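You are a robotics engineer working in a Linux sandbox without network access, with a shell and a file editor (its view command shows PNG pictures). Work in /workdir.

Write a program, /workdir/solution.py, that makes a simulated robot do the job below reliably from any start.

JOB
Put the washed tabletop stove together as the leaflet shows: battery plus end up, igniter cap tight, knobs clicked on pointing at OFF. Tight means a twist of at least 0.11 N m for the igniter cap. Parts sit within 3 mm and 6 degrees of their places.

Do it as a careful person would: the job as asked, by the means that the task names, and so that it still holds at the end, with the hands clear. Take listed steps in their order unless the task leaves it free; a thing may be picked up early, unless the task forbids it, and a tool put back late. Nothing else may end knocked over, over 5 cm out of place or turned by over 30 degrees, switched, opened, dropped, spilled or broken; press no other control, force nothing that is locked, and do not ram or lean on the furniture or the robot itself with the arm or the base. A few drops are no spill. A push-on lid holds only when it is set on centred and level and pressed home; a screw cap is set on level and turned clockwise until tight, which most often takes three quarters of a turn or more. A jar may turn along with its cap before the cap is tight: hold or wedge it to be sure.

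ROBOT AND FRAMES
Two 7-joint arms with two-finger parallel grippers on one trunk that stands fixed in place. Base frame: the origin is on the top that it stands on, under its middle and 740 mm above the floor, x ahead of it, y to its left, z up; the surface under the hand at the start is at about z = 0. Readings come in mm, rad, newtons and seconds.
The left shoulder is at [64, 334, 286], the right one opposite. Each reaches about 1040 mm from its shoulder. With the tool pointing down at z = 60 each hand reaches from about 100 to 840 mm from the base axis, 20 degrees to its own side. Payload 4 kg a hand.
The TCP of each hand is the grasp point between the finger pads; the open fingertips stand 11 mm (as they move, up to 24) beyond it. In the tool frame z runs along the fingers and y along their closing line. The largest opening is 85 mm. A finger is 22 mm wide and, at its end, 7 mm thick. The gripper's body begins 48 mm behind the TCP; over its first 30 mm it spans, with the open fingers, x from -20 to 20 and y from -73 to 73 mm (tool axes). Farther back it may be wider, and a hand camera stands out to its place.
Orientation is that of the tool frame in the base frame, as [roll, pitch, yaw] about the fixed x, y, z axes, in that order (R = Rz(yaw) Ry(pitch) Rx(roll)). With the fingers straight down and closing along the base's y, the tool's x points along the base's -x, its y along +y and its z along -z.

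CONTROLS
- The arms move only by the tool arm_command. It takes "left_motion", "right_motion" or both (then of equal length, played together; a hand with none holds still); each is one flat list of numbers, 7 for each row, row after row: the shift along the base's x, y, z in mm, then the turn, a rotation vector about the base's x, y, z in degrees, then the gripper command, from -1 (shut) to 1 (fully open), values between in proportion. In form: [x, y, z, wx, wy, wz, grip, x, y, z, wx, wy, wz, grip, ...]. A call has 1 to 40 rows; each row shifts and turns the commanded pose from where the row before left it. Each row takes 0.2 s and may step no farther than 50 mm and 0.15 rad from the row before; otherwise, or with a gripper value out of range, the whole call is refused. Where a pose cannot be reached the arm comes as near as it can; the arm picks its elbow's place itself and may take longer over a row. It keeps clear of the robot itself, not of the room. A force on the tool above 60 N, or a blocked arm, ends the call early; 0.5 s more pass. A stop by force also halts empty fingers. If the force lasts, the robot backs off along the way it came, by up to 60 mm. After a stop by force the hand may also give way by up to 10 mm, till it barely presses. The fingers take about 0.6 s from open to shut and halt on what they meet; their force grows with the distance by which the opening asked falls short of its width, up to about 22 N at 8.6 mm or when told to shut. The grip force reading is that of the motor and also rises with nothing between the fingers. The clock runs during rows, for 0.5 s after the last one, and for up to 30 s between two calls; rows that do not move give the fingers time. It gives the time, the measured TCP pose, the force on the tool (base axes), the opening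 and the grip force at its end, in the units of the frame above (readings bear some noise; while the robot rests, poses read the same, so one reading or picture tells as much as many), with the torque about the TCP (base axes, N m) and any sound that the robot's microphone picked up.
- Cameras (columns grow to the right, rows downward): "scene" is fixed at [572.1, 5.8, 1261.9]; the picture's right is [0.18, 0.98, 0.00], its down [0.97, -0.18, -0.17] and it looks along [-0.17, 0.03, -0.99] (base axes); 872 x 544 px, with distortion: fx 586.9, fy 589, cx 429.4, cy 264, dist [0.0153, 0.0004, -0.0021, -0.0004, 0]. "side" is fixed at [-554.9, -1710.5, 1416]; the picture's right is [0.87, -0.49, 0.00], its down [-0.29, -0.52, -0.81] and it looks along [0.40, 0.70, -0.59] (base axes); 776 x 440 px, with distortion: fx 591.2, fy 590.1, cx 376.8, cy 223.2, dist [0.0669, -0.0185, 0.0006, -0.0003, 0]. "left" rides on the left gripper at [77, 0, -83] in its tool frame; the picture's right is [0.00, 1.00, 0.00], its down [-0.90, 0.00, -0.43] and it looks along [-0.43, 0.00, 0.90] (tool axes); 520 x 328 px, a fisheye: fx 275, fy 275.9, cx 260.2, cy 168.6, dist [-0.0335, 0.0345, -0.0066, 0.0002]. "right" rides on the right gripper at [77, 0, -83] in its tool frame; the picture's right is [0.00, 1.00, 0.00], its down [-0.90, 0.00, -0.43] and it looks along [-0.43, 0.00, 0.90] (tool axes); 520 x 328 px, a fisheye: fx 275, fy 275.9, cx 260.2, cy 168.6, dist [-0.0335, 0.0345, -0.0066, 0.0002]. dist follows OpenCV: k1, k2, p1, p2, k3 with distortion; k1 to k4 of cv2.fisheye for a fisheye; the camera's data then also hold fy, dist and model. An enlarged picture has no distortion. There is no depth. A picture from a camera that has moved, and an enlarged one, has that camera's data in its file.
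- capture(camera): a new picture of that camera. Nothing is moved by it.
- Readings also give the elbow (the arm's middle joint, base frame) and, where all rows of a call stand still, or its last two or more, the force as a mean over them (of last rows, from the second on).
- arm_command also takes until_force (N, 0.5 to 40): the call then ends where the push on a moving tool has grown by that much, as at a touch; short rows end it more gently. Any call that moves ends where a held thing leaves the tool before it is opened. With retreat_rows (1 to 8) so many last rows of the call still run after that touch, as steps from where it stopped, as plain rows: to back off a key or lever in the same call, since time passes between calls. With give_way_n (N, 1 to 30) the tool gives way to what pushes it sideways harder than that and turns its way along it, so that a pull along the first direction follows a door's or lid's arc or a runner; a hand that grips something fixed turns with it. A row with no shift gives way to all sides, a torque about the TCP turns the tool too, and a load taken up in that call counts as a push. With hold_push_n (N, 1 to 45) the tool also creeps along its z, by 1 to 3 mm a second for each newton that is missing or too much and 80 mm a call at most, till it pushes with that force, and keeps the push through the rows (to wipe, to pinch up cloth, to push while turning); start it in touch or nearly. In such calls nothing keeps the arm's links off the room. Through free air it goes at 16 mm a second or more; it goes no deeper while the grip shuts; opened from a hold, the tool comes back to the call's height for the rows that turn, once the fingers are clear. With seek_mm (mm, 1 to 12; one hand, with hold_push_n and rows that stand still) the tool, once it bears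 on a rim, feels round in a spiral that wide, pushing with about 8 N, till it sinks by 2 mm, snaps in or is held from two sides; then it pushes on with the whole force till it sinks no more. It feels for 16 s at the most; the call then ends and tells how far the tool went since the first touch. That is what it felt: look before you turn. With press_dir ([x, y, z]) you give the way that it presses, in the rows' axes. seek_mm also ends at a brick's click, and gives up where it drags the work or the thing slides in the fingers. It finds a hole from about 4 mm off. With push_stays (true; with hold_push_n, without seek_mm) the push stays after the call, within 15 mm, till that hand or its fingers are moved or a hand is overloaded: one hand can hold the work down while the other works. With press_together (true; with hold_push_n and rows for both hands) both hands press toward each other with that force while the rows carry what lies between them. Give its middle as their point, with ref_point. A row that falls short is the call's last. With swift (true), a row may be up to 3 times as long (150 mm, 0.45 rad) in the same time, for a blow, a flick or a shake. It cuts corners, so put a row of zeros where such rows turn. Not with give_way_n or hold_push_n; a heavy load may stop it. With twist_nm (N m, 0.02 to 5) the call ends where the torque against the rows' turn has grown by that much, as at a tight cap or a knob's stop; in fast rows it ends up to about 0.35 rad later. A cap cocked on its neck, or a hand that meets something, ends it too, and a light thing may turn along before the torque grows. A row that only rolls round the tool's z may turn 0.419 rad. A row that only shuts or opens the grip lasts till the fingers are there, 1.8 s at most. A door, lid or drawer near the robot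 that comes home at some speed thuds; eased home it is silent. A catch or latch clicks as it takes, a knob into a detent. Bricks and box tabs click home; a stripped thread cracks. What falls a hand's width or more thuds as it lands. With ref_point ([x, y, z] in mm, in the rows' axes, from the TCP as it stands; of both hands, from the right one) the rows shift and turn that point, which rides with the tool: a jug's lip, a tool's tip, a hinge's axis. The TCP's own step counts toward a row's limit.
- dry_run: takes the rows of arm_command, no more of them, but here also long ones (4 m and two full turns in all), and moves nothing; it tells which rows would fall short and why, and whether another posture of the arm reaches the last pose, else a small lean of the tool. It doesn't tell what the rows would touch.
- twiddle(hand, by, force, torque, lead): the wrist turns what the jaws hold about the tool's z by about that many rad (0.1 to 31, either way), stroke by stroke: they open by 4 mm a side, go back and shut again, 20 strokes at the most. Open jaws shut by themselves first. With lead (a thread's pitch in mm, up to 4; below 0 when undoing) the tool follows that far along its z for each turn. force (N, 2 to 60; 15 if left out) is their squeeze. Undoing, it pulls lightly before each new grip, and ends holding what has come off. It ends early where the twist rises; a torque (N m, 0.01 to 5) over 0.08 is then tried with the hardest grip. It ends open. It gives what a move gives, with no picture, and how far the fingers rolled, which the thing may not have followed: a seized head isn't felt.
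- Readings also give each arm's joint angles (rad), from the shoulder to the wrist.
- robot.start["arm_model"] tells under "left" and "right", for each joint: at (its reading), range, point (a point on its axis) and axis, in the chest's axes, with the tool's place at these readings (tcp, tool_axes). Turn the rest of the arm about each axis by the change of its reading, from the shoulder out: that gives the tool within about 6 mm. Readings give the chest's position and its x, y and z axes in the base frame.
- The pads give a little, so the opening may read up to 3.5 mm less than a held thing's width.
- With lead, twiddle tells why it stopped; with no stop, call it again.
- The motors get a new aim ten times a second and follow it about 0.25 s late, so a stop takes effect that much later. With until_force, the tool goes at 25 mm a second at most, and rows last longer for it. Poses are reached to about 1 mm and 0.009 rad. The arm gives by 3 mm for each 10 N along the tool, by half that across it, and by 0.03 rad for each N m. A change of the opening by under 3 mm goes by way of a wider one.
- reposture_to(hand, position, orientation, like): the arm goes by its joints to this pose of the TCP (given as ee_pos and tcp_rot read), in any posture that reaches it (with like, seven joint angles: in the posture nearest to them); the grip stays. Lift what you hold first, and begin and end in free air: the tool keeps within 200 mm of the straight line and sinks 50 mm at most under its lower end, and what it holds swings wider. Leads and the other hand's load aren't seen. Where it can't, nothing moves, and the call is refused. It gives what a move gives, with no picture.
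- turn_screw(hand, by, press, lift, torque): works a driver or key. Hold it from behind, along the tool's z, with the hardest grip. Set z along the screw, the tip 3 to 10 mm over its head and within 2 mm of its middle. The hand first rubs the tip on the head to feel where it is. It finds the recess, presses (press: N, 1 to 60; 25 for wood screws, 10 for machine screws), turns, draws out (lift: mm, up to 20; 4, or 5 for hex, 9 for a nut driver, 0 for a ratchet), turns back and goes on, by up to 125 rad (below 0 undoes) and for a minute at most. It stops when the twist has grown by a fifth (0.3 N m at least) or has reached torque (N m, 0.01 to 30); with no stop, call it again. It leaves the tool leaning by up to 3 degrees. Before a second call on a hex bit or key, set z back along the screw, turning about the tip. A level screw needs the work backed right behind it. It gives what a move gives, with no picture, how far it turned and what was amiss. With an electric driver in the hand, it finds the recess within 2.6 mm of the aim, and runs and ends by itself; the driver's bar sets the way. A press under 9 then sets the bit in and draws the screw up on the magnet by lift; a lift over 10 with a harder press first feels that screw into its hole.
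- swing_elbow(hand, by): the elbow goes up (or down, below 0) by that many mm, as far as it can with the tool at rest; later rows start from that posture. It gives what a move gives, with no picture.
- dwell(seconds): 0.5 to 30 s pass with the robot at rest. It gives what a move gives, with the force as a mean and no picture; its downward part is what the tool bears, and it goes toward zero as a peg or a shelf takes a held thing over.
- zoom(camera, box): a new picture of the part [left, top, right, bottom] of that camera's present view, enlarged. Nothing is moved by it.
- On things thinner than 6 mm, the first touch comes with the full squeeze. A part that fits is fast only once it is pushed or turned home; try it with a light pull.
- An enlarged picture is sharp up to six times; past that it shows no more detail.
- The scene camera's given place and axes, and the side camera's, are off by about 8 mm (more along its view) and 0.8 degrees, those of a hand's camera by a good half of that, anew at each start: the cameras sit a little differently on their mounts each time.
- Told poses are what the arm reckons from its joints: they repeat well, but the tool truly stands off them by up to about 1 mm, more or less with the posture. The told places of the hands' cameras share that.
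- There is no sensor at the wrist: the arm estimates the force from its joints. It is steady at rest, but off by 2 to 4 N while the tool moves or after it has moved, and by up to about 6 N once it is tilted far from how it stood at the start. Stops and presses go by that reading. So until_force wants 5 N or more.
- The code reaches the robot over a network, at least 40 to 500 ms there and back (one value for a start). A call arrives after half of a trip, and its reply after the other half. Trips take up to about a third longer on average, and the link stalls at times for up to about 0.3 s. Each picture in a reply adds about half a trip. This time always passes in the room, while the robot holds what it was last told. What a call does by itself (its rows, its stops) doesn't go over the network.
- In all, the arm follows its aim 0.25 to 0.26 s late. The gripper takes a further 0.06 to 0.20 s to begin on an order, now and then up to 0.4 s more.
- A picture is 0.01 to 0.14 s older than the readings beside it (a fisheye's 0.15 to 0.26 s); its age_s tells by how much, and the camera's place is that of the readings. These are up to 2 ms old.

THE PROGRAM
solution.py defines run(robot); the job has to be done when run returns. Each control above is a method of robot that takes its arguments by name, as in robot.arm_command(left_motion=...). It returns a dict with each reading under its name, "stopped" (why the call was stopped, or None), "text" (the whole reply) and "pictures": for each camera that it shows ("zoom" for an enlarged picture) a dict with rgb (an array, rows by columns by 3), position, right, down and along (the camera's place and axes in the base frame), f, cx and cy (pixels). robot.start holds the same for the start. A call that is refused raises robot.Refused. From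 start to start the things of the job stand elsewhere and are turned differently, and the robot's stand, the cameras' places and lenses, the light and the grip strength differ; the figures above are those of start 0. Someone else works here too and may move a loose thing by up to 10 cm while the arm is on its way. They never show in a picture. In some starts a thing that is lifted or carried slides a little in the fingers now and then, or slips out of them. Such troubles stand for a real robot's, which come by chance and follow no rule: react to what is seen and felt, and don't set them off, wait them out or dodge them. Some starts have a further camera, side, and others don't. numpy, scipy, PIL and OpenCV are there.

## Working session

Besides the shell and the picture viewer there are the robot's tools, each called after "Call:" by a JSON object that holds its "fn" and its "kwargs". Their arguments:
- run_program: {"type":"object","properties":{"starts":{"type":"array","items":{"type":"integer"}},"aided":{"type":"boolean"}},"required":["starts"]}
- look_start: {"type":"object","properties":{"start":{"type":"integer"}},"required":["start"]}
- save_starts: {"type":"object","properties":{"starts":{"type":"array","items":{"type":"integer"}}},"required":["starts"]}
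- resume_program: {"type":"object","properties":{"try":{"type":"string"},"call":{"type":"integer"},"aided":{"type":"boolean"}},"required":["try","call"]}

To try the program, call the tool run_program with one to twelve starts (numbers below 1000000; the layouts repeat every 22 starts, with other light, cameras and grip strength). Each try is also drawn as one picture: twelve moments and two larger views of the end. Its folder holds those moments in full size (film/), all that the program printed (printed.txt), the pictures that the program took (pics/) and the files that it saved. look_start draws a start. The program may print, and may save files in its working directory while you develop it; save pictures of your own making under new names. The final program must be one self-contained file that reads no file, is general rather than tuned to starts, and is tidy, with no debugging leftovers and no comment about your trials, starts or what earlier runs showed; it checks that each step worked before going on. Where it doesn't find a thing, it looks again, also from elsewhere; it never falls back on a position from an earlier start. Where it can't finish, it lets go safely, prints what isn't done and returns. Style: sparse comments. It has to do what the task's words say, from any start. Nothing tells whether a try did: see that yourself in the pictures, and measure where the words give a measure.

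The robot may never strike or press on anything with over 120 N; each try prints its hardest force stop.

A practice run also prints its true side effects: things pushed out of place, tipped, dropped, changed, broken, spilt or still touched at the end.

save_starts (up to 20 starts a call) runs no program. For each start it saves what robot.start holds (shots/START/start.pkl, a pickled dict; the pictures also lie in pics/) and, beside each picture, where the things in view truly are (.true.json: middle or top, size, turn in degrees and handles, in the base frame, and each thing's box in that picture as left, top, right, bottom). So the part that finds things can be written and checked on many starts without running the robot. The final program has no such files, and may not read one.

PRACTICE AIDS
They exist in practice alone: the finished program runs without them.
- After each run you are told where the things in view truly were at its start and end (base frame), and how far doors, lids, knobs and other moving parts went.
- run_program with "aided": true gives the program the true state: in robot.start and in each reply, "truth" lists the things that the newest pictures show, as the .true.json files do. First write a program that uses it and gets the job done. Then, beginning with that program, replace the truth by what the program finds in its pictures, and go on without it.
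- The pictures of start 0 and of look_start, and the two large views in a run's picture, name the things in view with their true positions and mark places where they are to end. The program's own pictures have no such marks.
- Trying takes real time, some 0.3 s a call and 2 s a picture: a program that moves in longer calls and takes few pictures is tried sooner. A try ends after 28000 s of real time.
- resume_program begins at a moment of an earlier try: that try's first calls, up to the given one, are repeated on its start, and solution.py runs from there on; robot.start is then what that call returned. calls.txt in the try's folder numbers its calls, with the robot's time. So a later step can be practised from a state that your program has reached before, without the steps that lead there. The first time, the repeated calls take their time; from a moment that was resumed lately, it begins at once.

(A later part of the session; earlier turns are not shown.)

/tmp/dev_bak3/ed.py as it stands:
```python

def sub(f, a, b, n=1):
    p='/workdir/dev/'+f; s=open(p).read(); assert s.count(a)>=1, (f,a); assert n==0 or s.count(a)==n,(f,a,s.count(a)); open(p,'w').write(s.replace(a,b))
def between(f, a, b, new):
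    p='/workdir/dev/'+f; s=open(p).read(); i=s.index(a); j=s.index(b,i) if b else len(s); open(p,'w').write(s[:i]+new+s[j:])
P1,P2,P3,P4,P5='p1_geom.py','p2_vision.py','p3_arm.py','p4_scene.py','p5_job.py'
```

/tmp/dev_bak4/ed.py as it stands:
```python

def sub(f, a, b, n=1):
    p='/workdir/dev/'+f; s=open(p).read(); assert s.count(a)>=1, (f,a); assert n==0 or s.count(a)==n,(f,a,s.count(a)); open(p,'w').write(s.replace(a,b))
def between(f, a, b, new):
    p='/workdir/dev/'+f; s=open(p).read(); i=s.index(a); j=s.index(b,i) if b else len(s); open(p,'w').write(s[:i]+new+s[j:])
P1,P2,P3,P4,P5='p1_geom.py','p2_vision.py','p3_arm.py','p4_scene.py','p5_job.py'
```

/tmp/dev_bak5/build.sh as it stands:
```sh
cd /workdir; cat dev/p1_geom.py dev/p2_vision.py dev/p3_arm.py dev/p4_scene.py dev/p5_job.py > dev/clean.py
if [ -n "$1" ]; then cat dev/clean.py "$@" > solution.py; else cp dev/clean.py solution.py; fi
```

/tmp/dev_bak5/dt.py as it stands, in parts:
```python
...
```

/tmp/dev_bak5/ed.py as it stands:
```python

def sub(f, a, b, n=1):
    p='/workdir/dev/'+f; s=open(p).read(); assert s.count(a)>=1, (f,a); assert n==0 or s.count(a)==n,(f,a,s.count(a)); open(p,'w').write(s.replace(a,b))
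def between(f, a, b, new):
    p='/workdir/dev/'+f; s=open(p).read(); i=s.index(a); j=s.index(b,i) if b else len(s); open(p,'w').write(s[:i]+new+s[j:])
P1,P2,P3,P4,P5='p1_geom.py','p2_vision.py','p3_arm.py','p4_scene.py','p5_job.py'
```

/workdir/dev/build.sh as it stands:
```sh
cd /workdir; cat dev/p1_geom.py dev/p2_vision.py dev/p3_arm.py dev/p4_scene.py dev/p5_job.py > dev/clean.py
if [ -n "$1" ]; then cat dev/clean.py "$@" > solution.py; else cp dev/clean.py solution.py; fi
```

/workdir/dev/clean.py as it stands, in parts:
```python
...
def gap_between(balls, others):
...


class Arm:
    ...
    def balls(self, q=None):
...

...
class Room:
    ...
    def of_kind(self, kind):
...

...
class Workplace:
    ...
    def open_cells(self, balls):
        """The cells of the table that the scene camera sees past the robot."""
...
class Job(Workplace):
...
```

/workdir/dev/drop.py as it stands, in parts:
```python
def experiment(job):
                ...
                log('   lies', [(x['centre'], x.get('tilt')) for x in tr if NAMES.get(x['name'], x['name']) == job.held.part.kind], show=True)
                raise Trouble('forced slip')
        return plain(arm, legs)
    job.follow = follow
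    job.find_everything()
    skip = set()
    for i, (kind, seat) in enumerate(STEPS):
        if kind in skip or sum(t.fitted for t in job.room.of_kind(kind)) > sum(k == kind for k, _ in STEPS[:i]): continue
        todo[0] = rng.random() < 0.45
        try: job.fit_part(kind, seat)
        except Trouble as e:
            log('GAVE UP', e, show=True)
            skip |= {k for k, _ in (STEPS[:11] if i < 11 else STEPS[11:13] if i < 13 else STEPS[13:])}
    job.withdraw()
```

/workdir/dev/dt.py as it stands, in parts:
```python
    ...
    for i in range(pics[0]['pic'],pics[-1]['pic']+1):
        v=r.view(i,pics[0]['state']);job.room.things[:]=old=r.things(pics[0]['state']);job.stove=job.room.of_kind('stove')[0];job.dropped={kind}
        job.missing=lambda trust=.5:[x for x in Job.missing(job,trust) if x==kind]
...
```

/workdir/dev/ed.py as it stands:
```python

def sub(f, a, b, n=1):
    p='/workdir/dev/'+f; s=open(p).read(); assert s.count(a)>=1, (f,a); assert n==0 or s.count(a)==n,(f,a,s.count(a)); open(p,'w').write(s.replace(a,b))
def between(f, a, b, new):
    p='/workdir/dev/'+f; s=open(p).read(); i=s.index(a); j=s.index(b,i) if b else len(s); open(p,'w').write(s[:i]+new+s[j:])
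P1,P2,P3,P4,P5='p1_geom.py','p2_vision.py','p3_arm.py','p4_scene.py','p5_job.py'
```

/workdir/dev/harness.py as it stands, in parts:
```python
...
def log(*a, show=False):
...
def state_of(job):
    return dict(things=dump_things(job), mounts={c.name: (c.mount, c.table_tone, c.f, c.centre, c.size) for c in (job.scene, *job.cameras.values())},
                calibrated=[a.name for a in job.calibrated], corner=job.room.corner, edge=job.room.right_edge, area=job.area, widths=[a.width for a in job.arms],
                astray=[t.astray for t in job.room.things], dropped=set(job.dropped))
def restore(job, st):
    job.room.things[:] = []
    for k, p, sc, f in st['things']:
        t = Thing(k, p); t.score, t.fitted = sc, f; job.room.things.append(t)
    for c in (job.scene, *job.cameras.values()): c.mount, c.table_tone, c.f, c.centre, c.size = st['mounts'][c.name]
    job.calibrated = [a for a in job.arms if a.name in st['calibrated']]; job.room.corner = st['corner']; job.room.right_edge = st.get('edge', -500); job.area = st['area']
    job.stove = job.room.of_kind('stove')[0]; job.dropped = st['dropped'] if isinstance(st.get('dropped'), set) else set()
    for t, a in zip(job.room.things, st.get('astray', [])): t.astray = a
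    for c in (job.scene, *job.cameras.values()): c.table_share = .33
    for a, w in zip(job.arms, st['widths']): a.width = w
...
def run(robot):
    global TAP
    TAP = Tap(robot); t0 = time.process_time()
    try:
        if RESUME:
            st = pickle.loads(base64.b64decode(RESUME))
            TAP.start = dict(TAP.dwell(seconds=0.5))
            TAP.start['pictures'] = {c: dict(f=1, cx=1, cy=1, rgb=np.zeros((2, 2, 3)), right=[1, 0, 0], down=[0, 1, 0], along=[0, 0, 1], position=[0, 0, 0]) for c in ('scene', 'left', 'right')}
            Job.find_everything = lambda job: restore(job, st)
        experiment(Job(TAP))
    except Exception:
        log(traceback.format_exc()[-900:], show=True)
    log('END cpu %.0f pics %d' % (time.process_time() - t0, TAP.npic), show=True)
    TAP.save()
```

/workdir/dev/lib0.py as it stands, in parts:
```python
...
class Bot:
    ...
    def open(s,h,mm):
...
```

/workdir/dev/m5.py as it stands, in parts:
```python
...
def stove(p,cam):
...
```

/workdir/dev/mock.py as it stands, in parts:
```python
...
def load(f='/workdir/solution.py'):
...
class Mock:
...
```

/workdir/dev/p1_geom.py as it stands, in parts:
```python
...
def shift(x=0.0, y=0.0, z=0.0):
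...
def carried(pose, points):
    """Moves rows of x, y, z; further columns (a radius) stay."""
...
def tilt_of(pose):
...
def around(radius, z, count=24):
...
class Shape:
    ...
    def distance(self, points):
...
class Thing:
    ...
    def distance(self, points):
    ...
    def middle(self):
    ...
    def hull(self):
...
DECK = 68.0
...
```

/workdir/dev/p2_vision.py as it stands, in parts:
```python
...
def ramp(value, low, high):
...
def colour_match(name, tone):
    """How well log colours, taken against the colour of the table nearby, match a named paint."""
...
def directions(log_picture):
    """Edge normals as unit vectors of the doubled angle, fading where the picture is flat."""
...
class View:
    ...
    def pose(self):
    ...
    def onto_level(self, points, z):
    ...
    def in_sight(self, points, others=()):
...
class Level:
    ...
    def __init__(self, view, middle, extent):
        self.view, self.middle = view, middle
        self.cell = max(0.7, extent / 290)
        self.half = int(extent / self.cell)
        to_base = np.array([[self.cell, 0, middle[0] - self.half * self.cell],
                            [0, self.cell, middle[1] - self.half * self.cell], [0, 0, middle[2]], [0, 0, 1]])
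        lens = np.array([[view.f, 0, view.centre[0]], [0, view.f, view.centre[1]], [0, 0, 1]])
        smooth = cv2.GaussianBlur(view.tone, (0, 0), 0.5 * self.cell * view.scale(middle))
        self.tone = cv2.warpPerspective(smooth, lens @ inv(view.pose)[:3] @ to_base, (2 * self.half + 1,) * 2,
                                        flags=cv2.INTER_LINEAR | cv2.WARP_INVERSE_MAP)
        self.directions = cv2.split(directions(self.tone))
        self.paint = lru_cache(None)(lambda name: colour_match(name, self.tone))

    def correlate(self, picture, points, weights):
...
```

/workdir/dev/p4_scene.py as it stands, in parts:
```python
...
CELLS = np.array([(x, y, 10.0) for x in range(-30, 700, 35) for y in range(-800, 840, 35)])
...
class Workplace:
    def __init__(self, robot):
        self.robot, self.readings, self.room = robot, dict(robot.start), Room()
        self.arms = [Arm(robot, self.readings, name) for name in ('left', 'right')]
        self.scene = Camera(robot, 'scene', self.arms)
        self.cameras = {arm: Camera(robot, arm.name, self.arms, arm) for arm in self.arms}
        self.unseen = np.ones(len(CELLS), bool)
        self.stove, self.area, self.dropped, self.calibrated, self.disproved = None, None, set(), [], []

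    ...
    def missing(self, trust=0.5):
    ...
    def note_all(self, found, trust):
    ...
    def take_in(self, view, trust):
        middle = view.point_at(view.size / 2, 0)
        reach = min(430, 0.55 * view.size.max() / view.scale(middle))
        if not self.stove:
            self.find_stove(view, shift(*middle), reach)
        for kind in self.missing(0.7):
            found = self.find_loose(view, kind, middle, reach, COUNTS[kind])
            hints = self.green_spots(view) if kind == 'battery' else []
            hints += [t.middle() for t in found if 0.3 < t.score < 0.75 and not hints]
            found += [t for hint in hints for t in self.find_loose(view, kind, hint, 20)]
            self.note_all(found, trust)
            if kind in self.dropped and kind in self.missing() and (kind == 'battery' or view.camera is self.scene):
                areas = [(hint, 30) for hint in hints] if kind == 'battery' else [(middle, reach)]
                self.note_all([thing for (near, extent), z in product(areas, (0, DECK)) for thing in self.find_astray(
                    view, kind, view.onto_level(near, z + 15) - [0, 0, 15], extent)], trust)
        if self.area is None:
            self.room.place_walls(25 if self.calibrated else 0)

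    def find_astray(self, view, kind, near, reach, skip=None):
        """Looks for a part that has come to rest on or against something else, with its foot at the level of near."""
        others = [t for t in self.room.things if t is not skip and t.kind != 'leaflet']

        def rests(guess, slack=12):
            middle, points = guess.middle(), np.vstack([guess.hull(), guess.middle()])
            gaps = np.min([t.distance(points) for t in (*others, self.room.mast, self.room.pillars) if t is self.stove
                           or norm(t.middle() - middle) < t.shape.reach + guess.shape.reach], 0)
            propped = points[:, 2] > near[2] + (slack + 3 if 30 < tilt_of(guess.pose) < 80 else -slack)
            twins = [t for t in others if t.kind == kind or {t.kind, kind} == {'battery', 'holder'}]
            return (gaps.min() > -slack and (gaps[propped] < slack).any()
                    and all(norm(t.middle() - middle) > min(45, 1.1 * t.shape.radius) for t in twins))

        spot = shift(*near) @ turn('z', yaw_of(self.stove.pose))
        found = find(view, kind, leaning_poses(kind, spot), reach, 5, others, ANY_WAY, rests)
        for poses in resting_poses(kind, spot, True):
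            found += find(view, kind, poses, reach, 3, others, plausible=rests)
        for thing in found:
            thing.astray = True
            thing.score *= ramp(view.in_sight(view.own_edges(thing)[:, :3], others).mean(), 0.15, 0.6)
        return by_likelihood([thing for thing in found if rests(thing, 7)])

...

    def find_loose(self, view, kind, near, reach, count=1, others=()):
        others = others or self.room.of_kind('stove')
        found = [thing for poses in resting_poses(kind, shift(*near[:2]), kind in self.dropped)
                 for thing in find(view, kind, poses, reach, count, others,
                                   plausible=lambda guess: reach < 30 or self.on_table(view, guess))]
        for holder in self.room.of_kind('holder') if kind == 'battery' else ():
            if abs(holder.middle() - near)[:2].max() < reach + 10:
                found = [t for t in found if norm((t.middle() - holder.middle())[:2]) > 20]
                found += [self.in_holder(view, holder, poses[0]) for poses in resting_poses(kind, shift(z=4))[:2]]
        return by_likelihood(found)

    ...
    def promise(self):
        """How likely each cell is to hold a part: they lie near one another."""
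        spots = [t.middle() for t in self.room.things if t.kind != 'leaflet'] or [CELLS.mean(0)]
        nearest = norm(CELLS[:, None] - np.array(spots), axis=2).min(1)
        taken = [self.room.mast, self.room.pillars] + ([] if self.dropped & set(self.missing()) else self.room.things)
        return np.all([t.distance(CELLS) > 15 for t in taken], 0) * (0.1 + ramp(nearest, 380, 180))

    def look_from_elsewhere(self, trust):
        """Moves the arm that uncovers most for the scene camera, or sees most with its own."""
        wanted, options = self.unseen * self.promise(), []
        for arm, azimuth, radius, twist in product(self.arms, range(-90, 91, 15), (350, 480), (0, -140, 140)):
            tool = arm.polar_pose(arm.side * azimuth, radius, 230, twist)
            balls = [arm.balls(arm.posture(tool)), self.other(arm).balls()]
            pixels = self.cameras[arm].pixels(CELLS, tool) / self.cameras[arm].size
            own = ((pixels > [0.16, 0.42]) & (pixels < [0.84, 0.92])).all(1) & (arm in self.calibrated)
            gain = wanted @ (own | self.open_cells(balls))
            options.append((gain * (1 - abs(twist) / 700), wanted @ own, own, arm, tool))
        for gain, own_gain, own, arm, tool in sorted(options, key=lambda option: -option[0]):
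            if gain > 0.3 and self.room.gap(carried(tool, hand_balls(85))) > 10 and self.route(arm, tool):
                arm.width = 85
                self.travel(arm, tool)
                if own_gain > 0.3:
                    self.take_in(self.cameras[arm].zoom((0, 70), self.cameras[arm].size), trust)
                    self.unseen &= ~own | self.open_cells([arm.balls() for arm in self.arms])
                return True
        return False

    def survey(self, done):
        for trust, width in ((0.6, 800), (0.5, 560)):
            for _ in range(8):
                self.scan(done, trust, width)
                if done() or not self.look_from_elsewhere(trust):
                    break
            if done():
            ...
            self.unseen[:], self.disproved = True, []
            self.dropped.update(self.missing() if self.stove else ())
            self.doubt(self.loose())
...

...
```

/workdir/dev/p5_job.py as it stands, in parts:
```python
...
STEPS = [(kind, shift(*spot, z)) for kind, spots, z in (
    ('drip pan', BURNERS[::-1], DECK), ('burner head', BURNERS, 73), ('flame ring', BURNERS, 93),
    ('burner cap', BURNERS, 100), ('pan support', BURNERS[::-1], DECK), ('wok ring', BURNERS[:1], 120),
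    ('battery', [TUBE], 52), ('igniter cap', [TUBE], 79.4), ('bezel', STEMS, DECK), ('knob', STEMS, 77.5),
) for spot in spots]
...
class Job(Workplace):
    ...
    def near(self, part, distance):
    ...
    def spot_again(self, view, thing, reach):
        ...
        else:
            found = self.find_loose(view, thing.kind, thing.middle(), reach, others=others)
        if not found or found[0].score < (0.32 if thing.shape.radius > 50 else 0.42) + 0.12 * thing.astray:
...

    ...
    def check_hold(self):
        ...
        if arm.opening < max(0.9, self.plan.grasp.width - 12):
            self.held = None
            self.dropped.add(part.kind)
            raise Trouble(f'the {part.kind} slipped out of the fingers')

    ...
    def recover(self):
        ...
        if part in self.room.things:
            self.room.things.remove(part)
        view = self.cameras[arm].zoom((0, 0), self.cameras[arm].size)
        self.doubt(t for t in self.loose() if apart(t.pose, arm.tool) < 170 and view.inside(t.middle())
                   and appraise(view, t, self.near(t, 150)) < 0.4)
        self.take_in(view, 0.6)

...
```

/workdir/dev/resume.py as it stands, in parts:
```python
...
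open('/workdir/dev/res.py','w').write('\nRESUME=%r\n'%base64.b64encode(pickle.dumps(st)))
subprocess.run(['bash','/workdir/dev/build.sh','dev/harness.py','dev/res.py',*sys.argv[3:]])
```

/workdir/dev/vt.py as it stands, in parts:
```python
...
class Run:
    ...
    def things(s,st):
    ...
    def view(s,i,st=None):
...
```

View /workdir/pics/m.png

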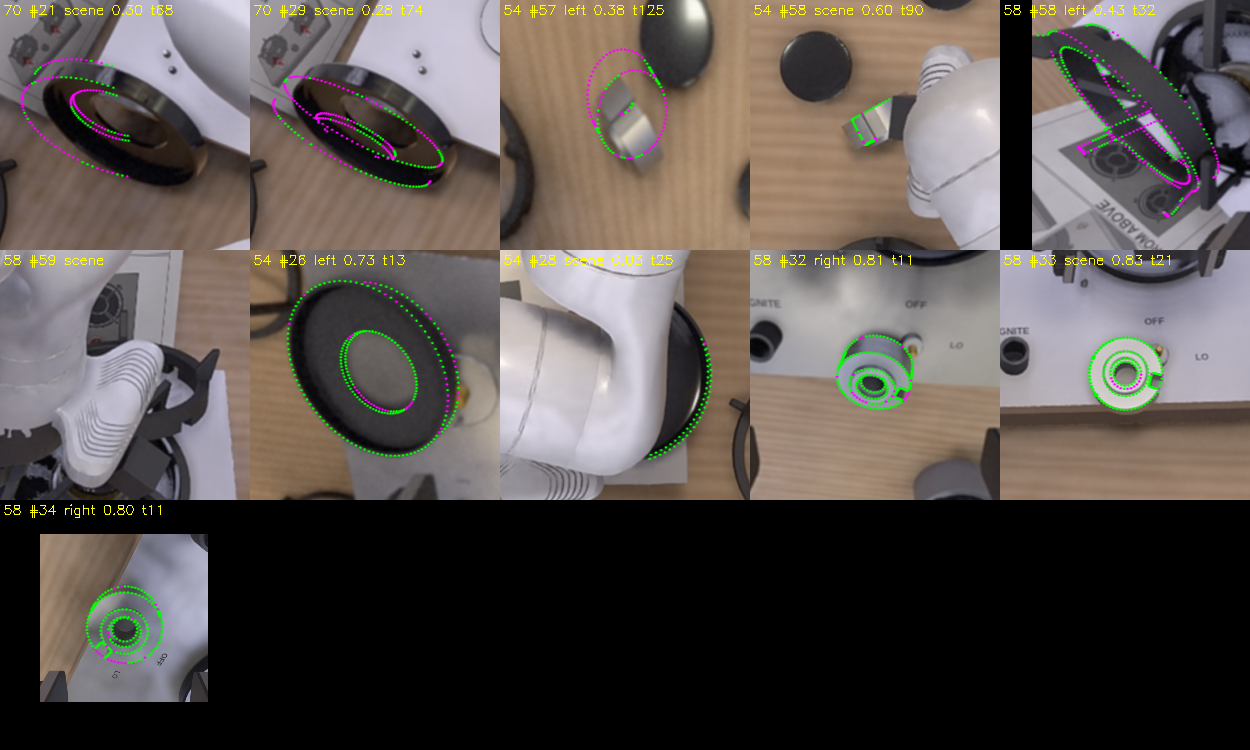

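```bash
cd /workdir; cat > /tmp/e.py <<'E'
exec(open('/workdir/dev/ed.py').read())
between(P4,"            if kind in self.dropped and kind in self.missing() and","        if self.area is None:","""            if kind in self.dropped and kind in self.missing():
                spot = self.dropped[kind]
                areas = ([(hint, 30) for hint in hints] if kind == 'battery'
                         else [(middle, reach)] * (view.camera is self.scene) if spot is None else [(spot, 150)])
                self.note_all([thing for area in areas for thing in self.find_fallen(view, kind, *area)], trust)
""")
sub(P4,"""    def find_astray(self""","""    def find_fallen(self, view, kind, near, reach):
        if not view.in_sight(around(reach / 2, 0) + near).any():
            return []
        table, deck = (view.onto_level(near, z + 15) - [0, 0, 15] for z in (0, DECK))
        found = self.find_loose(view, kind, table, reach, toppled=True) + self.find_astray(view, kind, table, reach)
        return found + (self.find_astray(view, kind, deck, reach) if self.stove.distance(deck) < reach else [])

    def find_astray(self""")
sub(P4,"def find_loose(self, view, kind, near, reach, count=1, others=()):","def find_loose(self, view, kind, near, reach, count=1, others=(), toppled=False):")
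sub(P4,"shift(*near[:2]), kind in self.dropped)","shift(*near[:2]), toppled)")
sub(P5,"reach, others=others)","reach, 1, others, thing.kind in self.dropped)")
sub(P4,"None, None, set(), [], []","None, None, {}, [], []")
between(P4,"        taken = [self.room.mast","    def look_from_elsewhere","""        falls = [self.dropped[kind] for kind in self.missing() if kind in self.dropped]
        taken = [self.room.mast, self.room.pillars] + ([] if falls else self.room.things)
        by_fall = sum(ramp(norm(CELLS - spot, axis=1), 200, 100) for spot in falls if spot is not None)
        return np.all([t.distance(CELLS) > 15 for t in taken], 0) * (0.1 + ramp(nearest, 380, 180) + 8 * by_fall)

""")
sub(P4,'they lie near one another."""','they lie near one another, or near where they fell."""')
sub(P4,"self.dropped.update(self.missing() if self.stove else ())","self.dropped.update(dict.fromkeys(self.missing() if self.stove else ()))")
sub(P5,"""            self.held = None
            self.dropped.add(part.kind)
""","""            back = self.source[:3, 3] - part.pose[:3, 3]
            part.pose, part.astray, self.held = shift(*(60 * back / max(60, norm(back)))) @ part.pose, True, None
""")
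sub(P5,"""            self.room.things.remove(part)
        view""","""            self.room.things.remove(part)
            if part.astray:
                self.dropped[part.kind] = np.r_[part.middle()[:2], DECK / 2]
        view""")
sub('harness.py',"dropped=set(job.dropped)","dropped=dict(job.dropped)")
sub('harness.py',"isinstance(st.get('dropped'), set) else set()","isinstance(st.get('dropped'), dict) else dict.fromkeys(st.get('dropped') or ())")
sub('dt.py',"job.dropped={kind}","job.dropped={kind:spot}")
sub('dt.py',"    out=''\n","    out='';x=[(k,x) for _,k,x in r.d['tape'][:n] if any('motion' in a for a in k)][-1];spot=np.r_[x[1][('left' if 'left_motion' in x[0] else 'right')+'_ee_pos'][:2],34]+[30,-30,0]\n")
E
python3 /tmp/e.py; (timeout 560 python3 dev/dt.py '024*,025*' 0 > /tmp/a.txt 2>&1 & timeout 560 python3 dev/dt.py '024*,025*' 1 > /tmp/b.txt 2>&1; wait); cat /tmp/a.txt /tmp/b.txt
```

```text
== 48 74 burner head [([169, -585, 13], 0), ([440, -333, 13], 180)] 
    #26r 0s [ 442 -337   13] t0 s0.60 |
== 54 36 drip pan [([214, 710, 8], 0), ([357, 352, 91], 15)] 
    #18l 17s  | #19s 15s  |
== 54 189 burner head [([424, -109, 26], 90), ([357, 321, 86], 0)] 
    #57l 27s [361  97  81] t180 s0.52 | #58s 0s  | #59s 0s  | #60s 0s  |
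== 58 122 flame ring [([286, -289, 7], 0), ([271, -105, 7], 0)] 
    #38l 0s [ 272 -107    6] t0 s0.93 |
== 58 413 knob [([145, -216, 14], 0)] 
    #93r 19s [242 193  86] t90 s0.59 | #94s 17s  | #95s 17s  | #96s 17s  |
== 51 50 drip pan [([182, 659, 8], 0), ([343, 235, 88], 12)] 
    #25l 18s  | #26s 18s [424  14  60] t64 s0.59 | #27s 16s  | #28s 0s  |
== 54 73 drip pan [([370, 378, 87], 13), ([357, 110, 76], 0)] 
    #26l 16s [369 379  86] t13 s0.73 | #27s 16s  | #28s 16s  | #29s 0s  |
== 54 265 battery [([259, 55, 75], 90)] 
    #101r 9s [257  50  71] t88 s0.80 |
== 58 88 burner head [([356, 301, 86], 0), ([220, 113, 85], 11)] 
    #32r 27s [358  91  80] t180 s0.74 | #33s 28s [222 113  84] t20 s0.82 |
== 58 234 wok ring [([430, 67, 108], 32)] 
    #58l 21s  | #59s 20s  | #60s 19s  | #61s 18s  |
== 70 40 drip pan [([289, 333, 8], 0), ([450, 54, 59], 68)] 
    #19l 17s [502 -78  67] t53 s0.73 | #20s 14s  | #21s 15s  | #22s 0s  |
```

```bash
cd /workdir; cat > /tmp/e.py <<'E'
exec(open('/workdir/dev/ed.py').read())
sub(P4,"if t is not skip and t.kind != 'leaflet']","if t is not skip and t.score > 0]")
sub(P4,"(gaps.min() > -slack and","(gaps.min() > 3 - slack and")
sub('dt.py',"    out='';x=","    out='';spot=np.array([l for l in open(r.dir+'/log.txt') if l.split()[:1]==[str(n)] and 'FORCED' in l][0].split('[')[1].strip(']\\n').split(),float);spot=carried([t for t in r.things(pics[0]['state']) if t.kind=='stove'][0].pose,spot)*[1,1,0]+[40,-50,34]#")
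E
python3 /tmp/e.py; (timeout 570 python3 dev/dt.py '024*,025*,020_start33' 0 pan head wok knob > /tmp/a.txt 2>&1 & timeout 570 python3 dev/dt.py '024*,025*,020_start33' 1 pan head wok knob > /tmp/b.txt 2>&1; wait); cat /tmp/a.txt /tmp/b.txt
```

```text
== 48 74 burner head [([169, -585, 13], 0), ([440, -333, 13], 180)] 
    #26r 0s [ 442 -337   13] t0 s0.60 |
== 54 36 drip pan [([214, 710, 8], 0), ([357, 352, 91], 15)] 
    #18l 19s [357 352  90] t15 s0.61 | #19s 18s [356 353  88] t15 s0.80 |
== 54 189 burner head [([424, -109, 26], 90), ([357, 321, 86], 0)] 
    #57l 28s [539  26  26] t90 s0.61 | #58s 26s [503 105  31] t81 s0.58 | #59s 0s  | #60s 0s  |
== 58 413 knob [([145, -216, 14], 0)] 
    #93r 18s  | #94s 17s  | #95s 17s  | #96s 15s  |
== 33 64 burner head [([131, -454, 13], 0), ([238, -113, 85], 13)] 
    #24l 31s [380 -91  80] t180 s0.75 | #25s 25s  | #26s 28s [ 239 -113   92] t12 s0.69 |
== 51 50 drip pan [([182, 659, 8], 0), ([343, 235, 88], 12)] 
    #25l 20s [344 236  87] t12 s0.78 | #26s 19s [340 233  99] t15 s0.63 | #27s 18s [340 233  97] t15 s0.62 | #28s 0s  |
== 54 73 drip pan [([370, 378, 87], 13), ([357, 110, 76], 0)] 
    #26l 19s [369 380  85] t13 s0.73 | #27s 0s  | #28s 0s  | #29s 0s  |
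== 58 88 burner head [([356, 301, 86], 0), ([220, 113, 85], 11)] 
    #32r 29s [221 113  86] t11 s0.80 | #33s 29s [220 113  84] t11 s0.80 |
== 58 234 wok ring [([430, 67, 108], 32)] 
    #58l 23s  | #59s 19s  | #60s 18s  | #61s 19s  |
== 70 40 drip pan [([289, 333, 8], 0), ([450, 54, 59], 68)] 
    #19l 18s [ 508 -137   60] t53 s0.73 | #20s 0s  | #21s 18s [560  -9 127] t64 s0.59 | #22s 0s  |
== 33 218 pan support [([293, 328, 30], 0), ([371, 254, 74], 51)] 
    #56l 25s  | #57s 23s [372 254  73] t51 s0.60 | #58s 22s [295 324  42] t1 s0.65 | #59s 0s  |
```

```bash
cd /workdir; cat > /tmp/e.py <<'E'
exec(open('/workdir/dev/ed.py').read())
sub(P4,"(gaps.min() > 3 - slack and","(gaps.min() > 3.5 - slack and")
sub(P4,"""        return found + (self.find_astray(view, kind, deck, reach) if self.stove.distance(deck) < reach else [])
""","""        found += self.find_astray(view, kind, deck, reach) if self.stove.distance(deck) < reach else []
        drawings = self.room.of_kind('leaflet')
        return [t for t in found if tilt_of(t.pose) < 30 or all(d.distance(t.hull()).min() > 15 for d in drawings)]
""")
sub(P2,"""        self.paint = lru_cache(None)(lambda name: colour_match(name, self.tone))
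""","""        self.paint = lru_cache(None)(lambda name: colour_match(name, tone))
""")
sub(P2,"""        self.tone = cv2.warpPerspective(smooth, lens @ inv(view.pose)[:3] @ to_base, (2 * self.half + 1,) * 2,
                                        flags=cv2.INTER_LINEAR | cv2.WARP_INVERSE_MAP)
        self.directions = cv2.split(directions(self.tone))""","""        tone = cv2.warpPerspective(smooth, lens @ inv(view.pose)[:3] @ to_base, (2 * self.half + 1,) * 2,
                                   flags=cv2.INTER_LINEAR | cv2.WARP_INVERSE_MAP)
        self.directions = cv2.split(directions(tone))""")
sub('harness.py',"log('END cpu %.0f pics %d' % (time.process_time() - t0, TAP.npic), show=True)","import resource; log('END cpu %.0f pics %d MB %d' % (time.process_time() - t0, TAP.npic, resource.getrusage(0).ru_maxrss / 1000), show=True)")
sub('drop.py',"rng.random() < 0.45","rng.random() < (0.6 if kind == 'burner head' else 0.25)")
sub('drop.py',"""            skip |= {k for k, _ in (STEPS[:11] if i < 11 else STEPS[11:13] if i < 13 else STEPS[13:])}""","""            break""")
E
python3 /tmp/e.py; bash dev/build.sh dev/harness.py dev/drop.py
```

```text
(no output)
```

Call:
{"fn": "run_program", "kwargs": {"starts": [48,51,89], "aided": true}}

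```text
start 48: the program ran to its end; ended at 1916 s after 261 calls; force stops 0; side effects: none; picture: runs/027_start48/film.png
truly, at the start (base frame, mm): tabletop stove middle [280.0, -87.0, 46.0], turned 1.0 degrees; drip pan middle [289.0, 333.0, 8.0], turned 165.0 degrees; burner head middle [169.0, -585.0, 13.0], turned -44.0 degrees; flame ring middle [276.0, -481.0, 7.0], turned 25.0 degrees; burner cap middle [265.0, -325.0, 6.0], turned -89.0 degrees; pan support middle [269.0, 169.0, 30.0], turned 91.0 degrees; knob bezel middle [200.0, -489.0, 5.0], turned -94.0 degrees; drip pan middle [474.0, 356.0, 8.0], turned 4.0 degrees; burner head middle [455.0, -343.0, 13.0], turned 29.0 degrees; flame ring middle [183.0, -391.0, 7.0], turned -121.0 degrees; burner cap middle [368.0, -463.0, 6.0], turned 60.0 degrees; pan support middle [587.0, 170.0, 30.0], turned -85.0 degrees; knob bezel middle [10.0, -641.0, 5.0], turned -73.0 degrees; wok ring middle [575.0, -530.0, 20.0], turned 173.0 degrees; battery middle [312.0, -687.0, 7.0], turned -53.0 degrees; stove knob middle [279.0, -591.0, 14.0], turned -25.0 degrees
truly, at the end (base frame, mm): tabletop stove middle [280.0, -87.0, 46.0], turned 1.0 degrees; drip pan middle [175.0, -61.0, 76.0], turned 49.0 degrees; burner head middle [175.0, -59.0, 86.0], turned 1.0 degrees; flame ring middle [276.0, -481.0, 7.0], turned 25.0 degrees; burner cap middle [265.0, -325.0, 6.0], turned -89.0 degrees; pan support middle [269.0, 169.0, 30.0], turned 91.0 degrees; knob bezel middle [200.0, -489.0, 5.0], turned -94.0 degrees; drip pan middle [384.0, -56.0, 76.0], turned -72.0 degrees; burner head middle [476.0, -416.0, 26.0], turned -180.0 degrees; flame ring middle [183.0, -391.0, 7.0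], turned -121.0 degrees; burner cap middle [368.0, -463.0, 6.0], turned 60.0 degrees; pan support middle [587.0, 170.0, 30.0], turned -85.0 degrees; knob bezel middle [10.0, -641.0, 5.0], turned -73.0 degrees; wok ring middle [575.0, -530.0, 20.0], turned 173.0 degrees; battery middle [312.0, -687.0, 7.0], turned -53.0 degrees; stove knob middle [279.0, -591.0, 14.0], turned -25.0 degrees
 72   151 FORCED DROP burner head [ 104.1 -113.   110. ]
 74   151    lies [([169.0, -585.0, 13.0], 0), ([419.0, -326.0, 13.0], 180)]
Trying again: forced slip.
Trying again: something lies where the burner head was to be set down.
Trying again: the burner head is no longer where it was.
Trying again: the burner head is no longer where it was.
259  1913 GAVE UP a burner head is not to be seen
261  1915 END cpu 1470 pics 108 MB 328

start 51: the program ran to its end; ended at 1040 s after 398 calls; force stops 0; side effects: none; picture: runs/027_start51/film.png
truly, at the start (base frame, mm): tabletop stove middle [274.0, 158.0, 46.0], turned -85.0 degrees; drip pan middle [182.0, 659.0, 8.0], turned -85.0 degrees; burner head middle [6.0, -94.0, 13.0], turned 61.0 degrees; flame ring middle [249.0, -123.0, 7.0], turned -95.0 degrees; burner cap middle [340.0, -128.0, 6.0], turned -88.0 degrees; pan support middle [183.0, 488.0, 30.0], turned -106.0 degrees; knob bezel middle [161.0, -157.0, 5.0], turned 175.0 degrees; drip pan middle [402.0, 660.0, 8.0], turned 41.0 degrees; burner head middle [75.0, -189.0, 13.0], turned -51.0 degrees; flame ring middle [45.0, 97.0, 7.0], turned 8.0 degrees; burner cap middle [339.0, -201.0, 6.0], turned -83.0 degrees; pan support middle [453.0, 480.0, 30.0], turned -89.0 degrees; knob bezel middle [325.0, -344.0, 5.0], turned -3.0 degrees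; wok ring middle [477.0, -273.0, 20.0], turned -63.0 degrees; battery middle [277.0, -314.0, 25.0], turned -13.0 degrees; stove knob middle [154.0, -242.0, 14.0], turned -73.0 degrees
truly, at the end (base frame, mm): tabletop stove middle [274.0, 158.0, 46.0], turned -85.0 degrees; drip pan middle [296.0, 265.0, 76.0], turned -138.0 degrees; burner head middle [313.0, 57.0, 86.0], turned -86.0 degrees; flame ring middle [295.0, 265.0, 100.0], turned -45.0 degrees; burner cap middle [295.0, 265.0, 106.0], turned -38.0 degrees; pan support middle [296.0, 265.0, 98.0], turned -176.0 degrees; knob bezel middle [193.0, 46.0, 73.0], turned 178.0 degrees; drip pan middle [313.0, 56.0, 76.0], turned -44.0 degrees; burner head middle [296.0, 265.0, 86.0], turned -85.0 degrees; flame ring middle [313.0, 56.0, 100.0], turned 12.0 degrees; burner cap middle [313.0, 56.0, 106.0], turned -20.0 degrees; pan support middle [313.0, 56.0, 98.0], turned -175.0 degrees; knob bezel middle [176.0, 255.0, 73.0], turned -28.0 degrees; wok ring middle [297.0, 265.0, 140.0], turned -85.0 degrees; battery middle [185.0, 150.0, 77.0], turned 68.0 degrees; stove knob middle [176.0, 256.0, 91.0], turned -86.0 degrees
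 76   174 FORCED DROP burner head [192.  -44.1 111.2]
 78   174    lies [([6.0, -94.0, 13.0], 0), ([245.0, -37.0, 81.0], 0)]
Trying again: forced slip.
107   280 FORCED DROP burner head [185.4 -38.3 113.1]
109   280    lies [([251.0, -29.0, 81.0], 0), ([296.0, 265.0, 86.0], 0)]
Trying again: forced slip.
188   503 FORCED DROP burner cap [218.8  39.2 110. ]
190   503    lies [([295.0, 265.0, 106.0], 0), ([346.0, -177.0, 6.0], 0)]
Trying again: forced slip.
398  1040 END cpu 170 pics 81 MB 267

start 89: the program ran to its end; ended at 0 s after 0 calls; force stops 0; side effects: none; picture: runs/027_start89/film.png
truly, at the start (base frame, mm): tabletop stove middle [359.0, 222.0, 46.0], turned -86.0 degrees; drip pan middle [239.0, 715.0, 8.0], turned 88.0 degrees; burner head middle [119.0, 126.0, 13.0], turned -26.0 degrees; flame ring middle [78.0, -83.0, 7.0], turned 160.0 degrees; burner cap middle [319.0, -98.0, 6.0], turned 111.0 degrees; pan support middle [74.0, 583.0, 30.0], turned 1.0 degrees; knob bezel middle [143.0, -182.0, 5.0], turned 115.0 degrees; drip pan middle [413.0, 726.0, 8.0], turned -126.0 degrees; burner head middle [124.0, 29.0, 13.0], turned 113.0 degrees; flame ring middle [15.0, -194.0, 7.0], turned -77.0 degrees; burner cap middle [430.0, -124.0, 6.0], turned 37.0 degrees; pan support middle [405.0, 543.0, 30.0], turned 8.0 degrees; knob bezel middle [214.0, -212.0, 5.0], turned 89.0 degrees; wok ring middle [580.0, -148.0, 20.0], turned 99.0 degrees; battery middle [475.0, -281.0, 25.0], turned -103.0 degrees; stove knob middle [292.0, -242.0, 14.0], turned -111.0 degrees
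truly, at the end (base frame, mm): tabletop stove middle [359.0, 222.0, 46.0], turned -86.0 degrees; drip pan middle [239.0, 715.0, 8.0], turned 88.0 degrees; burner head middle [119.0, 126.0, 13.0], turned -26.0 degrees; flame ring middle [78.0, -83.0, 7.0], turned 160.0 degrees; burner cap middle [319.0, -98.0, 6.0], turned 111.0 degrees; pan support middle [74.0, 583.0, 30.0], turned 1.0 degrees; knob bezel middle [143.0, -182.0, 5.0], turned 115.0 degrees; drip pan middle [413.0, 726.0, 8.0], turned -126.0 degrees; burner head middle [124.0, 29.0, 13.0], turned 113.0 degrees; flame ring middle [15.0, -194.0, 7.0], turned -77.0 degrees; burner cap middle [430.0, -124.0, 6.0], turned 37.0 degrees; pan support middle [405.0, 543.0, 30.0], turned 8.0 degrees; knob bezel middle [214.0, -212.0, 5.0], turned 89.0 degrees; wok ring middle [580.0, -148.0, 20.0], turned 99.0 degrees; battery middle [475.0, -281.0, 25.0], turned -103.0 degrees; stove knob middle [292.0, -242.0, 14.0], turned -111.0 degrees
  0     0 Traceback (most recent call last):
  File "solution.py", line 1973, in run
    experiment(Job(TAP))
    ~~~~~~~~~~^^^^^^^^^^
  File "solution.py", line 2001, in experiment
    job.find_everything()
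    ~~~~~~~~~~~~~~~~~~~^^
  File "solution.py", line 1934, in f
    res = old(job, *a, **k); return res
  File "solution.py", line 1320, in find_everything
    raise Trouble('the stove is not to be seen')
<run_path>.Trouble: the stove is not to be seen

  0     0 END cpu 1 pics 0 MB 111
```

Call:
{"fn": "save_starts", "kwargs": {"starts": [89]}}

```text
shots/89: start.pkl, pics/000_scene.true.json, pics/000_right.true.json, pics/000_left.true.json, pics/000_side.true.json
```

```bash
cd /workdir; cat > /tmp/a.py <<'E'
import sys;sys.path.insert(0,'/workdir/dev')
from mock import *
m=load('/workdir/dev/clean.py');np.set_printoptions(precision=2,suppress=True,linewidth=170)
for n in [89]+list(range(22)):
    r=Mock(m,n);j=m.Job(r);eye=j.scene.mount[:3,3]
    print(n,eye.round(),j.scene.mount[:3,2],'open',j.open_cells([a.balls() for a in j.arms]).sum(),'noarms',j.open_cells([np.array([[0,0,-5000.,1]])]).sum(),'gap',[round(m.gap_between(a.balls(),np.array([[*eye,0]]))) for a in j.arms],round(float(j.room.mast.distance(eye))))
E
python3 /tmp/a.py
```

```text
89 [-104.   26.  791.] [ 0.35  0.16 -0.92] open 0 noarms 0 gap [353, 408] -30
0 [ 572.    6. 1262.] [-0.17  0.03 -0.99] open 761 noarms 937 gap [529, 720] 705
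1 [ 271.  326. 1311.] [-0.07 -0.11 -0.99] open 575 noarms 900 gap [556, 881] 571
2 [ 696. -219. 1237.] [-0.26  0.07 -0.96] open 730 noarms 938 gap [578, 676] 837
3 [-218.  321. 1559.] [ 0.35 -0.06 -0.93] open 612 noarms 845 gap [913, 1249] 651
4 [-108. -513. 1566.] [ 0.21  0.11 -0.97] open 529 noarms 883 gap [1084, 874] 748
5 [ 449. -167. 1256.] [-0.14  0.1  -0.98] open 576 noarms 880 gap [519, 589] 613
6 [ 559.  223. 1237.] [-0.3  -0.05 -0.95] open 646 noarms 869 gap [567, 724] 715
7 [-132.  271. 1283.] [ 0.35 -0.12 -0.93] open 632 noarms 843 gap [731, 864] 378
8 [-148.  212. 1185.] [ 0.35  0.03 -0.94] open 554 noarms 719 gap [557, 881] 264
9 [ 133.   10. 1298.] [ 0.1 -0.  -1. ] open 544 noarms 919 gap [611, 619] 391
10 [-124.  148. 1186.] [ 0.29  0.04 -0.96] open 508 noarms 736 gap [552, 699] 237
11 [ 620. -104. 1213.] [-0.21  0.07 -0.98] open 702 noarms 938 gap [562, 647] 738
12 [ 218.  -49. 1262.] [ 0.06  0.09 -0.99] open 430 noarms 889 gap [564, 541] 416
13 [ 325.   47. 1286.] [-0.01  0.07 -1.  ] open 513 noarms 844 gap [556, 662] 510
14 [ 347.  -52. 1253.] [-0.16  0.15 -0.98] open 466 noarms 859 gap [612, 640] 508
15 [ 553.   86. 1250.] [-0.16  0.05 -0.99] open 600 noarms 828 gap [565, 651] 687
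16 [-146.   56. 1205.] [ 0.35  0.09 -0.93] open 486 noarms 680 gap [618, 844] 245
17 [-127.   57. 1199.] [ 0.27  0.04 -0.96] open 559 noarms 821 gap [644, 587] 239
18 [ 364. -330. 1263.] [-0.05  0.06 -1.  ] open 613 noarms 808 gap [581, 576] 609
19 [ 300.  212. 1271.] [-0.02 -0.07 -1.  ] open 566 noarms 786 gap [571, 834] 518
20 [ 644.  267. 1234.] [-0.37 -0.03 -0.93] open 720 noarms 864 gap [585, 781] 801
21 [ -89.  213. 1260.] [ 0.31 -0.08 -0.95] open 609 noarms 872 gap [620, 719] 333
```

```bash
cd /workdir; ls shots/89/pics; cat shots/89/pics/000_scene.json | tr -d ' \n'; echo; for f in runs/*/pics/000_scene.json; do python3 -c "
import json,sys;d=json.load(open('$f'));print('$f'.split('/')[1].split('start')[1],[round(x) for x in d['position']],round(d['f']),round(d['cx']),round(d['cy']))"; done | sort -n -u | awk '$1>21'; python3 -c "
import cv2,numpy as np
a=cv2.imread('/workdir/shots/89/pics/000_scene.png');b=cv2.imread('/workdir/shots/89/pics/000_side.png');print(a.shape,b.shape)
H=max(len(a),len(b));cv2.imwrite('/workdir/pics/m.png',np.hstack([np.pad(x,((0,H-len(x)),(0,0),(0,0))) for x in(a,b)]))"
```

```text
000_left.json
000_left.png
000_left.true.json
000_right.json
000_right.png
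000_right.true.json
000_scene.json
000_scene.png
000_scene.true.json
000_side.json
000_side.png
000_side.true.json
{"position":[-103.8,26.3,791.0],"right":[0.4254,-0.905,0.0],"down":[-0.8351,-0.3926,-0.3853],"along":[0.3487,0.1639,-0.9228],"f":380.7,"cx":429.4,"cy":264.0,"fy":382.0,"dist":[0.0153,0.0004,-0.0021,-0.0004,0],"model":"radial","age_s":0.102}
30 [-213, 92, 1529] 743 429 264
32 [-59, 314, 1208] 699 429 264
33 [377, -17, 1267] 612 429 264
36 [-80, -56, 1214] 533 429 264
40 [322, -359, 1262] 444 429 264
41 [-37, -63, 1220] 635 429 264
48 [526, -206, 1250] 528 429 264
51 [-157, 42, 1236] 623 429 264
54 [317, 164, 1260] 538 429 264
58 [-205, 224, 1200] 632 429 264
69 [358, 75, 1268] 391 429 264
70 [11, 129, 1238] 479 429 264
72 [-176, -93, 1532] 743 429 264
73 [-279, 348, 1560] 743 429 264
76 [-148, 201, 1178] 714 429 264
78 [292, 147, 1304] 579 429 264
80 [360, 124, 1278] 412 429 264
84 [248, -288, 1273] 575 429 264
89 [-104, 26, 791] 381 429 264
92 [553, -120, 1241] 534 429 264
(544, 872, 3) (440, 776, 3)
```

View /workdir/pics/m.png

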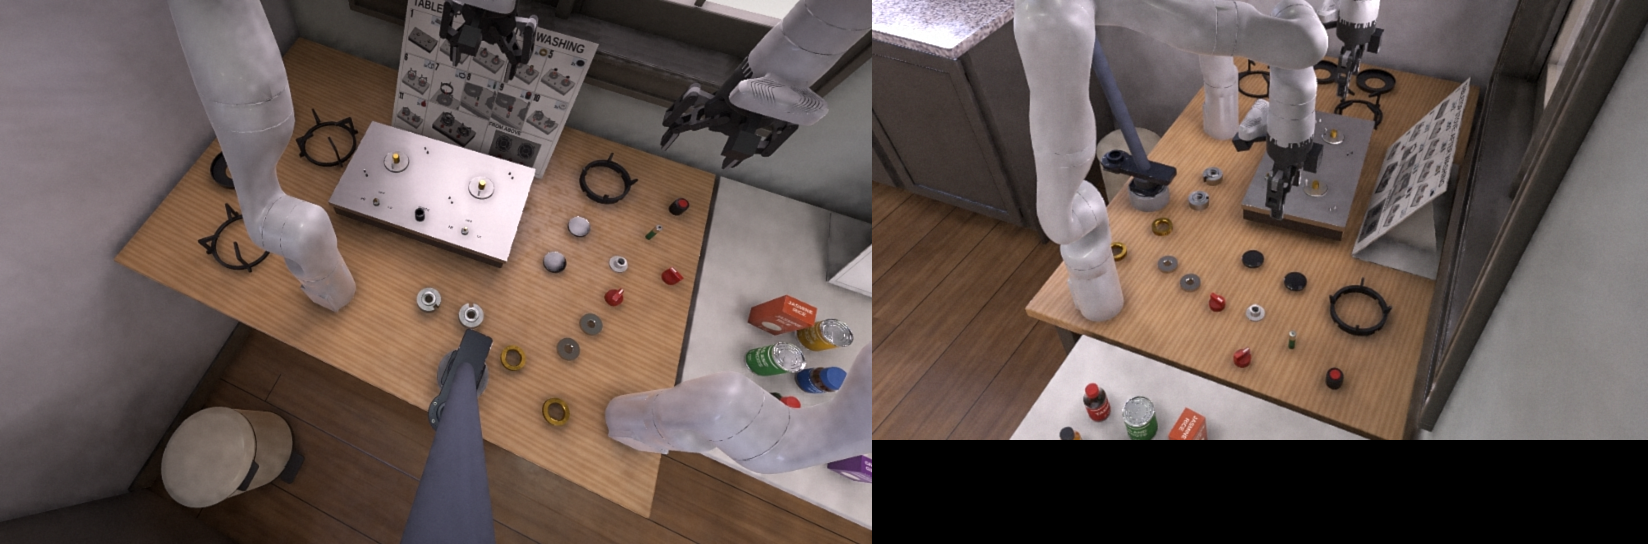

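Call:
{"fn": "save_starts", "kwargs": {"starts": [100,101,102,103,104,105,106,107,108,109,110,111,112,113,114,115,116,117,118,119]}}

```text
shots/100: start.pkl, pics/000_scene.true.json, pics/000_right.true.json, pics/000_left.true.json, pics/000_side.true.json
shots/101: start.pkl, pics/000_scene.true.json, pics/000_right.true.json, pics/000_left.true.json, pics/000_side.true.json
shots/102: start.pkl, pics/000_scene.true.json, pics/000_right.true.json, pics/000_left.true.json, pics/000_side.true.json
shots/103: start.pkl, pics/000_scene.true.json, pics/000_right.true.json, pics/000_left.true.json, pics/000_side.true.json
shots/104: start.pkl, pics/000_scene.true.json, pics/000_right.true.json, pics/000_left.true.json, pics/000_side.true.json
shots/105: start.pkl, pics/000_scene.true.json, pics/000_right.true.json, pics/000_left.true.json, pics/000_side.true.json
shots/106: start.pkl, pics/000_scene.true.json, pics/000_right.true.json, pics/000_left.true.json, pics/000_side.true.json
shots/107: start.pkl, pics/000_scene.true.json, pics/000_right.true.json, pics/000_left.true.json, pics/000_side.true.json
shots/108: start.pkl, pics/000_scene.true.json, pics/000_right.true.json, pics/000_left.true.json, pics/000_side.true.json
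shots/109: start.pkl, pics/000_scene.true.json, pics/000_right.true.json, pics/000_left.true.json, pics/000_side.true.json
shots/110: start.pkl, pics/000_scene.true.json, pics/000_right.true.json, pics/000_left.true.json, pics/000_side.true.json
shots/111: start.pkl, pics/000_scene.true.json, pics/000_right.true.json, pics/000_left.true.json, pics/000_side.true.json
shots/112: start.pkl, pics/000_scene.true.json, pics/000_right.true.json, pics/000_left.true.json, pics/000_side.true.json
shots/113: start.pkl, pics/000_scene.true.json, pics/000_right.true.json, pics/000_left.true.json, pics/000_side.true.json
shots/114: start.pkl, pics/000_scene.true.json, pics/000_right.true.json, pics/000_left.true.json, pics/000_side.true.json
shots/115: start.pkl, pics/000_scene.true.json, pics/000_right.true.json, pics/000_left.true.json, pics/000_side.true.json
shots/116: start.pkl, pics/000_scene.true.json, pics/000_right.true.json, pics/000_left.true.json, pics/000_side.true.json
shots/117: start.pkl, pics/000_scene.true.json, pics/000_right.true.json, pics/000_left.true.json, pics/000_side.true.json
shots/118: start.pkl, pics/000_scene.true.json, pics/000_right.true.json, pics/000_left.true.json, pics/000_side.true.json
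shots/119: start.pkl, pics/000_scene.true.json, pics/000_right.true.json, pics/000_left.true.json, pics/000_side.true.json
```

Call:
{"fn": "save_starts", "kwargs": {"starts": [120,121,122,123,124,125,126,127,128,129,130,131,132,133,134,135,136,137,138,139]}}

```text
shots/120: start.pkl, pics/000_scene.true.json, pics/000_right.true.json, pics/000_left.true.json, pics/000_side.true.json
shots/121: start.pkl, pics/000_scene.true.json, pics/000_right.true.json, pics/000_left.true.json, pics/000_side.true.json
shots/122: start.pkl, pics/000_scene.true.json, pics/000_right.true.json, pics/000_left.true.json, pics/000_side.true.json
shots/123: start.pkl, pics/000_scene.true.json, pics/000_right.true.json, pics/000_left.true.json, pics/000_side.true.json
shots/124: start.pkl, pics/000_scene.true.json, pics/000_right.true.json, pics/000_left.true.json, pics/000_side.true.json
shots/125: start.pkl, pics/000_scene.true.json, pics/000_right.true.json, pics/000_left.true.json, pics/000_side.true.json
shots/126: start.pkl, pics/000_scene.true.json, pics/000_right.true.json, pics/000_left.true.json, pics/000_side.true.json
shots/127: start.pkl, pics/000_scene.true.json, pics/000_right.true.json, pics/000_left.true.json, pics/000_side.true.json
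shots/128: start.pkl, pics/000_scene.true.json, pics/000_right.true.json, pics/000_left.true.json, pics/000_side.true.json
shots/129: start.pkl, pics/000_scene.true.json, pics/000_right.true.json, pics/000_left.true.json, pics/000_side.true.json
shots/130: start.pkl, pics/000_scene.true.json, pics/000_right.true.json, pics/000_left.true.json, pics/000_side.true.json
shots/131: start.pkl, pics/000_scene.true.json, pics/000_right.true.json, pics/000_left.true.json, pics/000_side.true.json
shots/132: start.pkl, pics/000_scene.true.json, pics/000_right.true.json, pics/000_left.true.json, pics/000_side.true.json
shots/133: start.pkl, pics/000_scene.true.json, pics/000_right.true.json, pics/000_left.true.json, pics/000_side.true.json
shots/134: start.pkl, pics/000_scene.true.json, pics/000_right.true.json, pics/000_left.true.json, pics/000_side.true.json
shots/135: start.pkl, pics/000_scene.true.json, pics/000_right.true.json, pics/000_left.true.json, pics/000_side.true.json
shots/136: start.pkl, pics/000_scene.true.json, pics/000_right.true.json, pics/000_left.true.json, pics/000_side.true.json
shots/137: start.pkl, pics/000_scene.true.json, pics/000_right.true.json, pics/000_left.true.json, pics/000_side.true.json
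shots/138: start.pkl, pics/000_scene.true.json, pics/000_right.true.json, pics/000_left.true.json, pics/000_side.true.json
shots/139: start.pkl, pics/000_scene.true.json, pics/000_right.true.json, pics/000_left.true.json, pics/000_side.true.json
```

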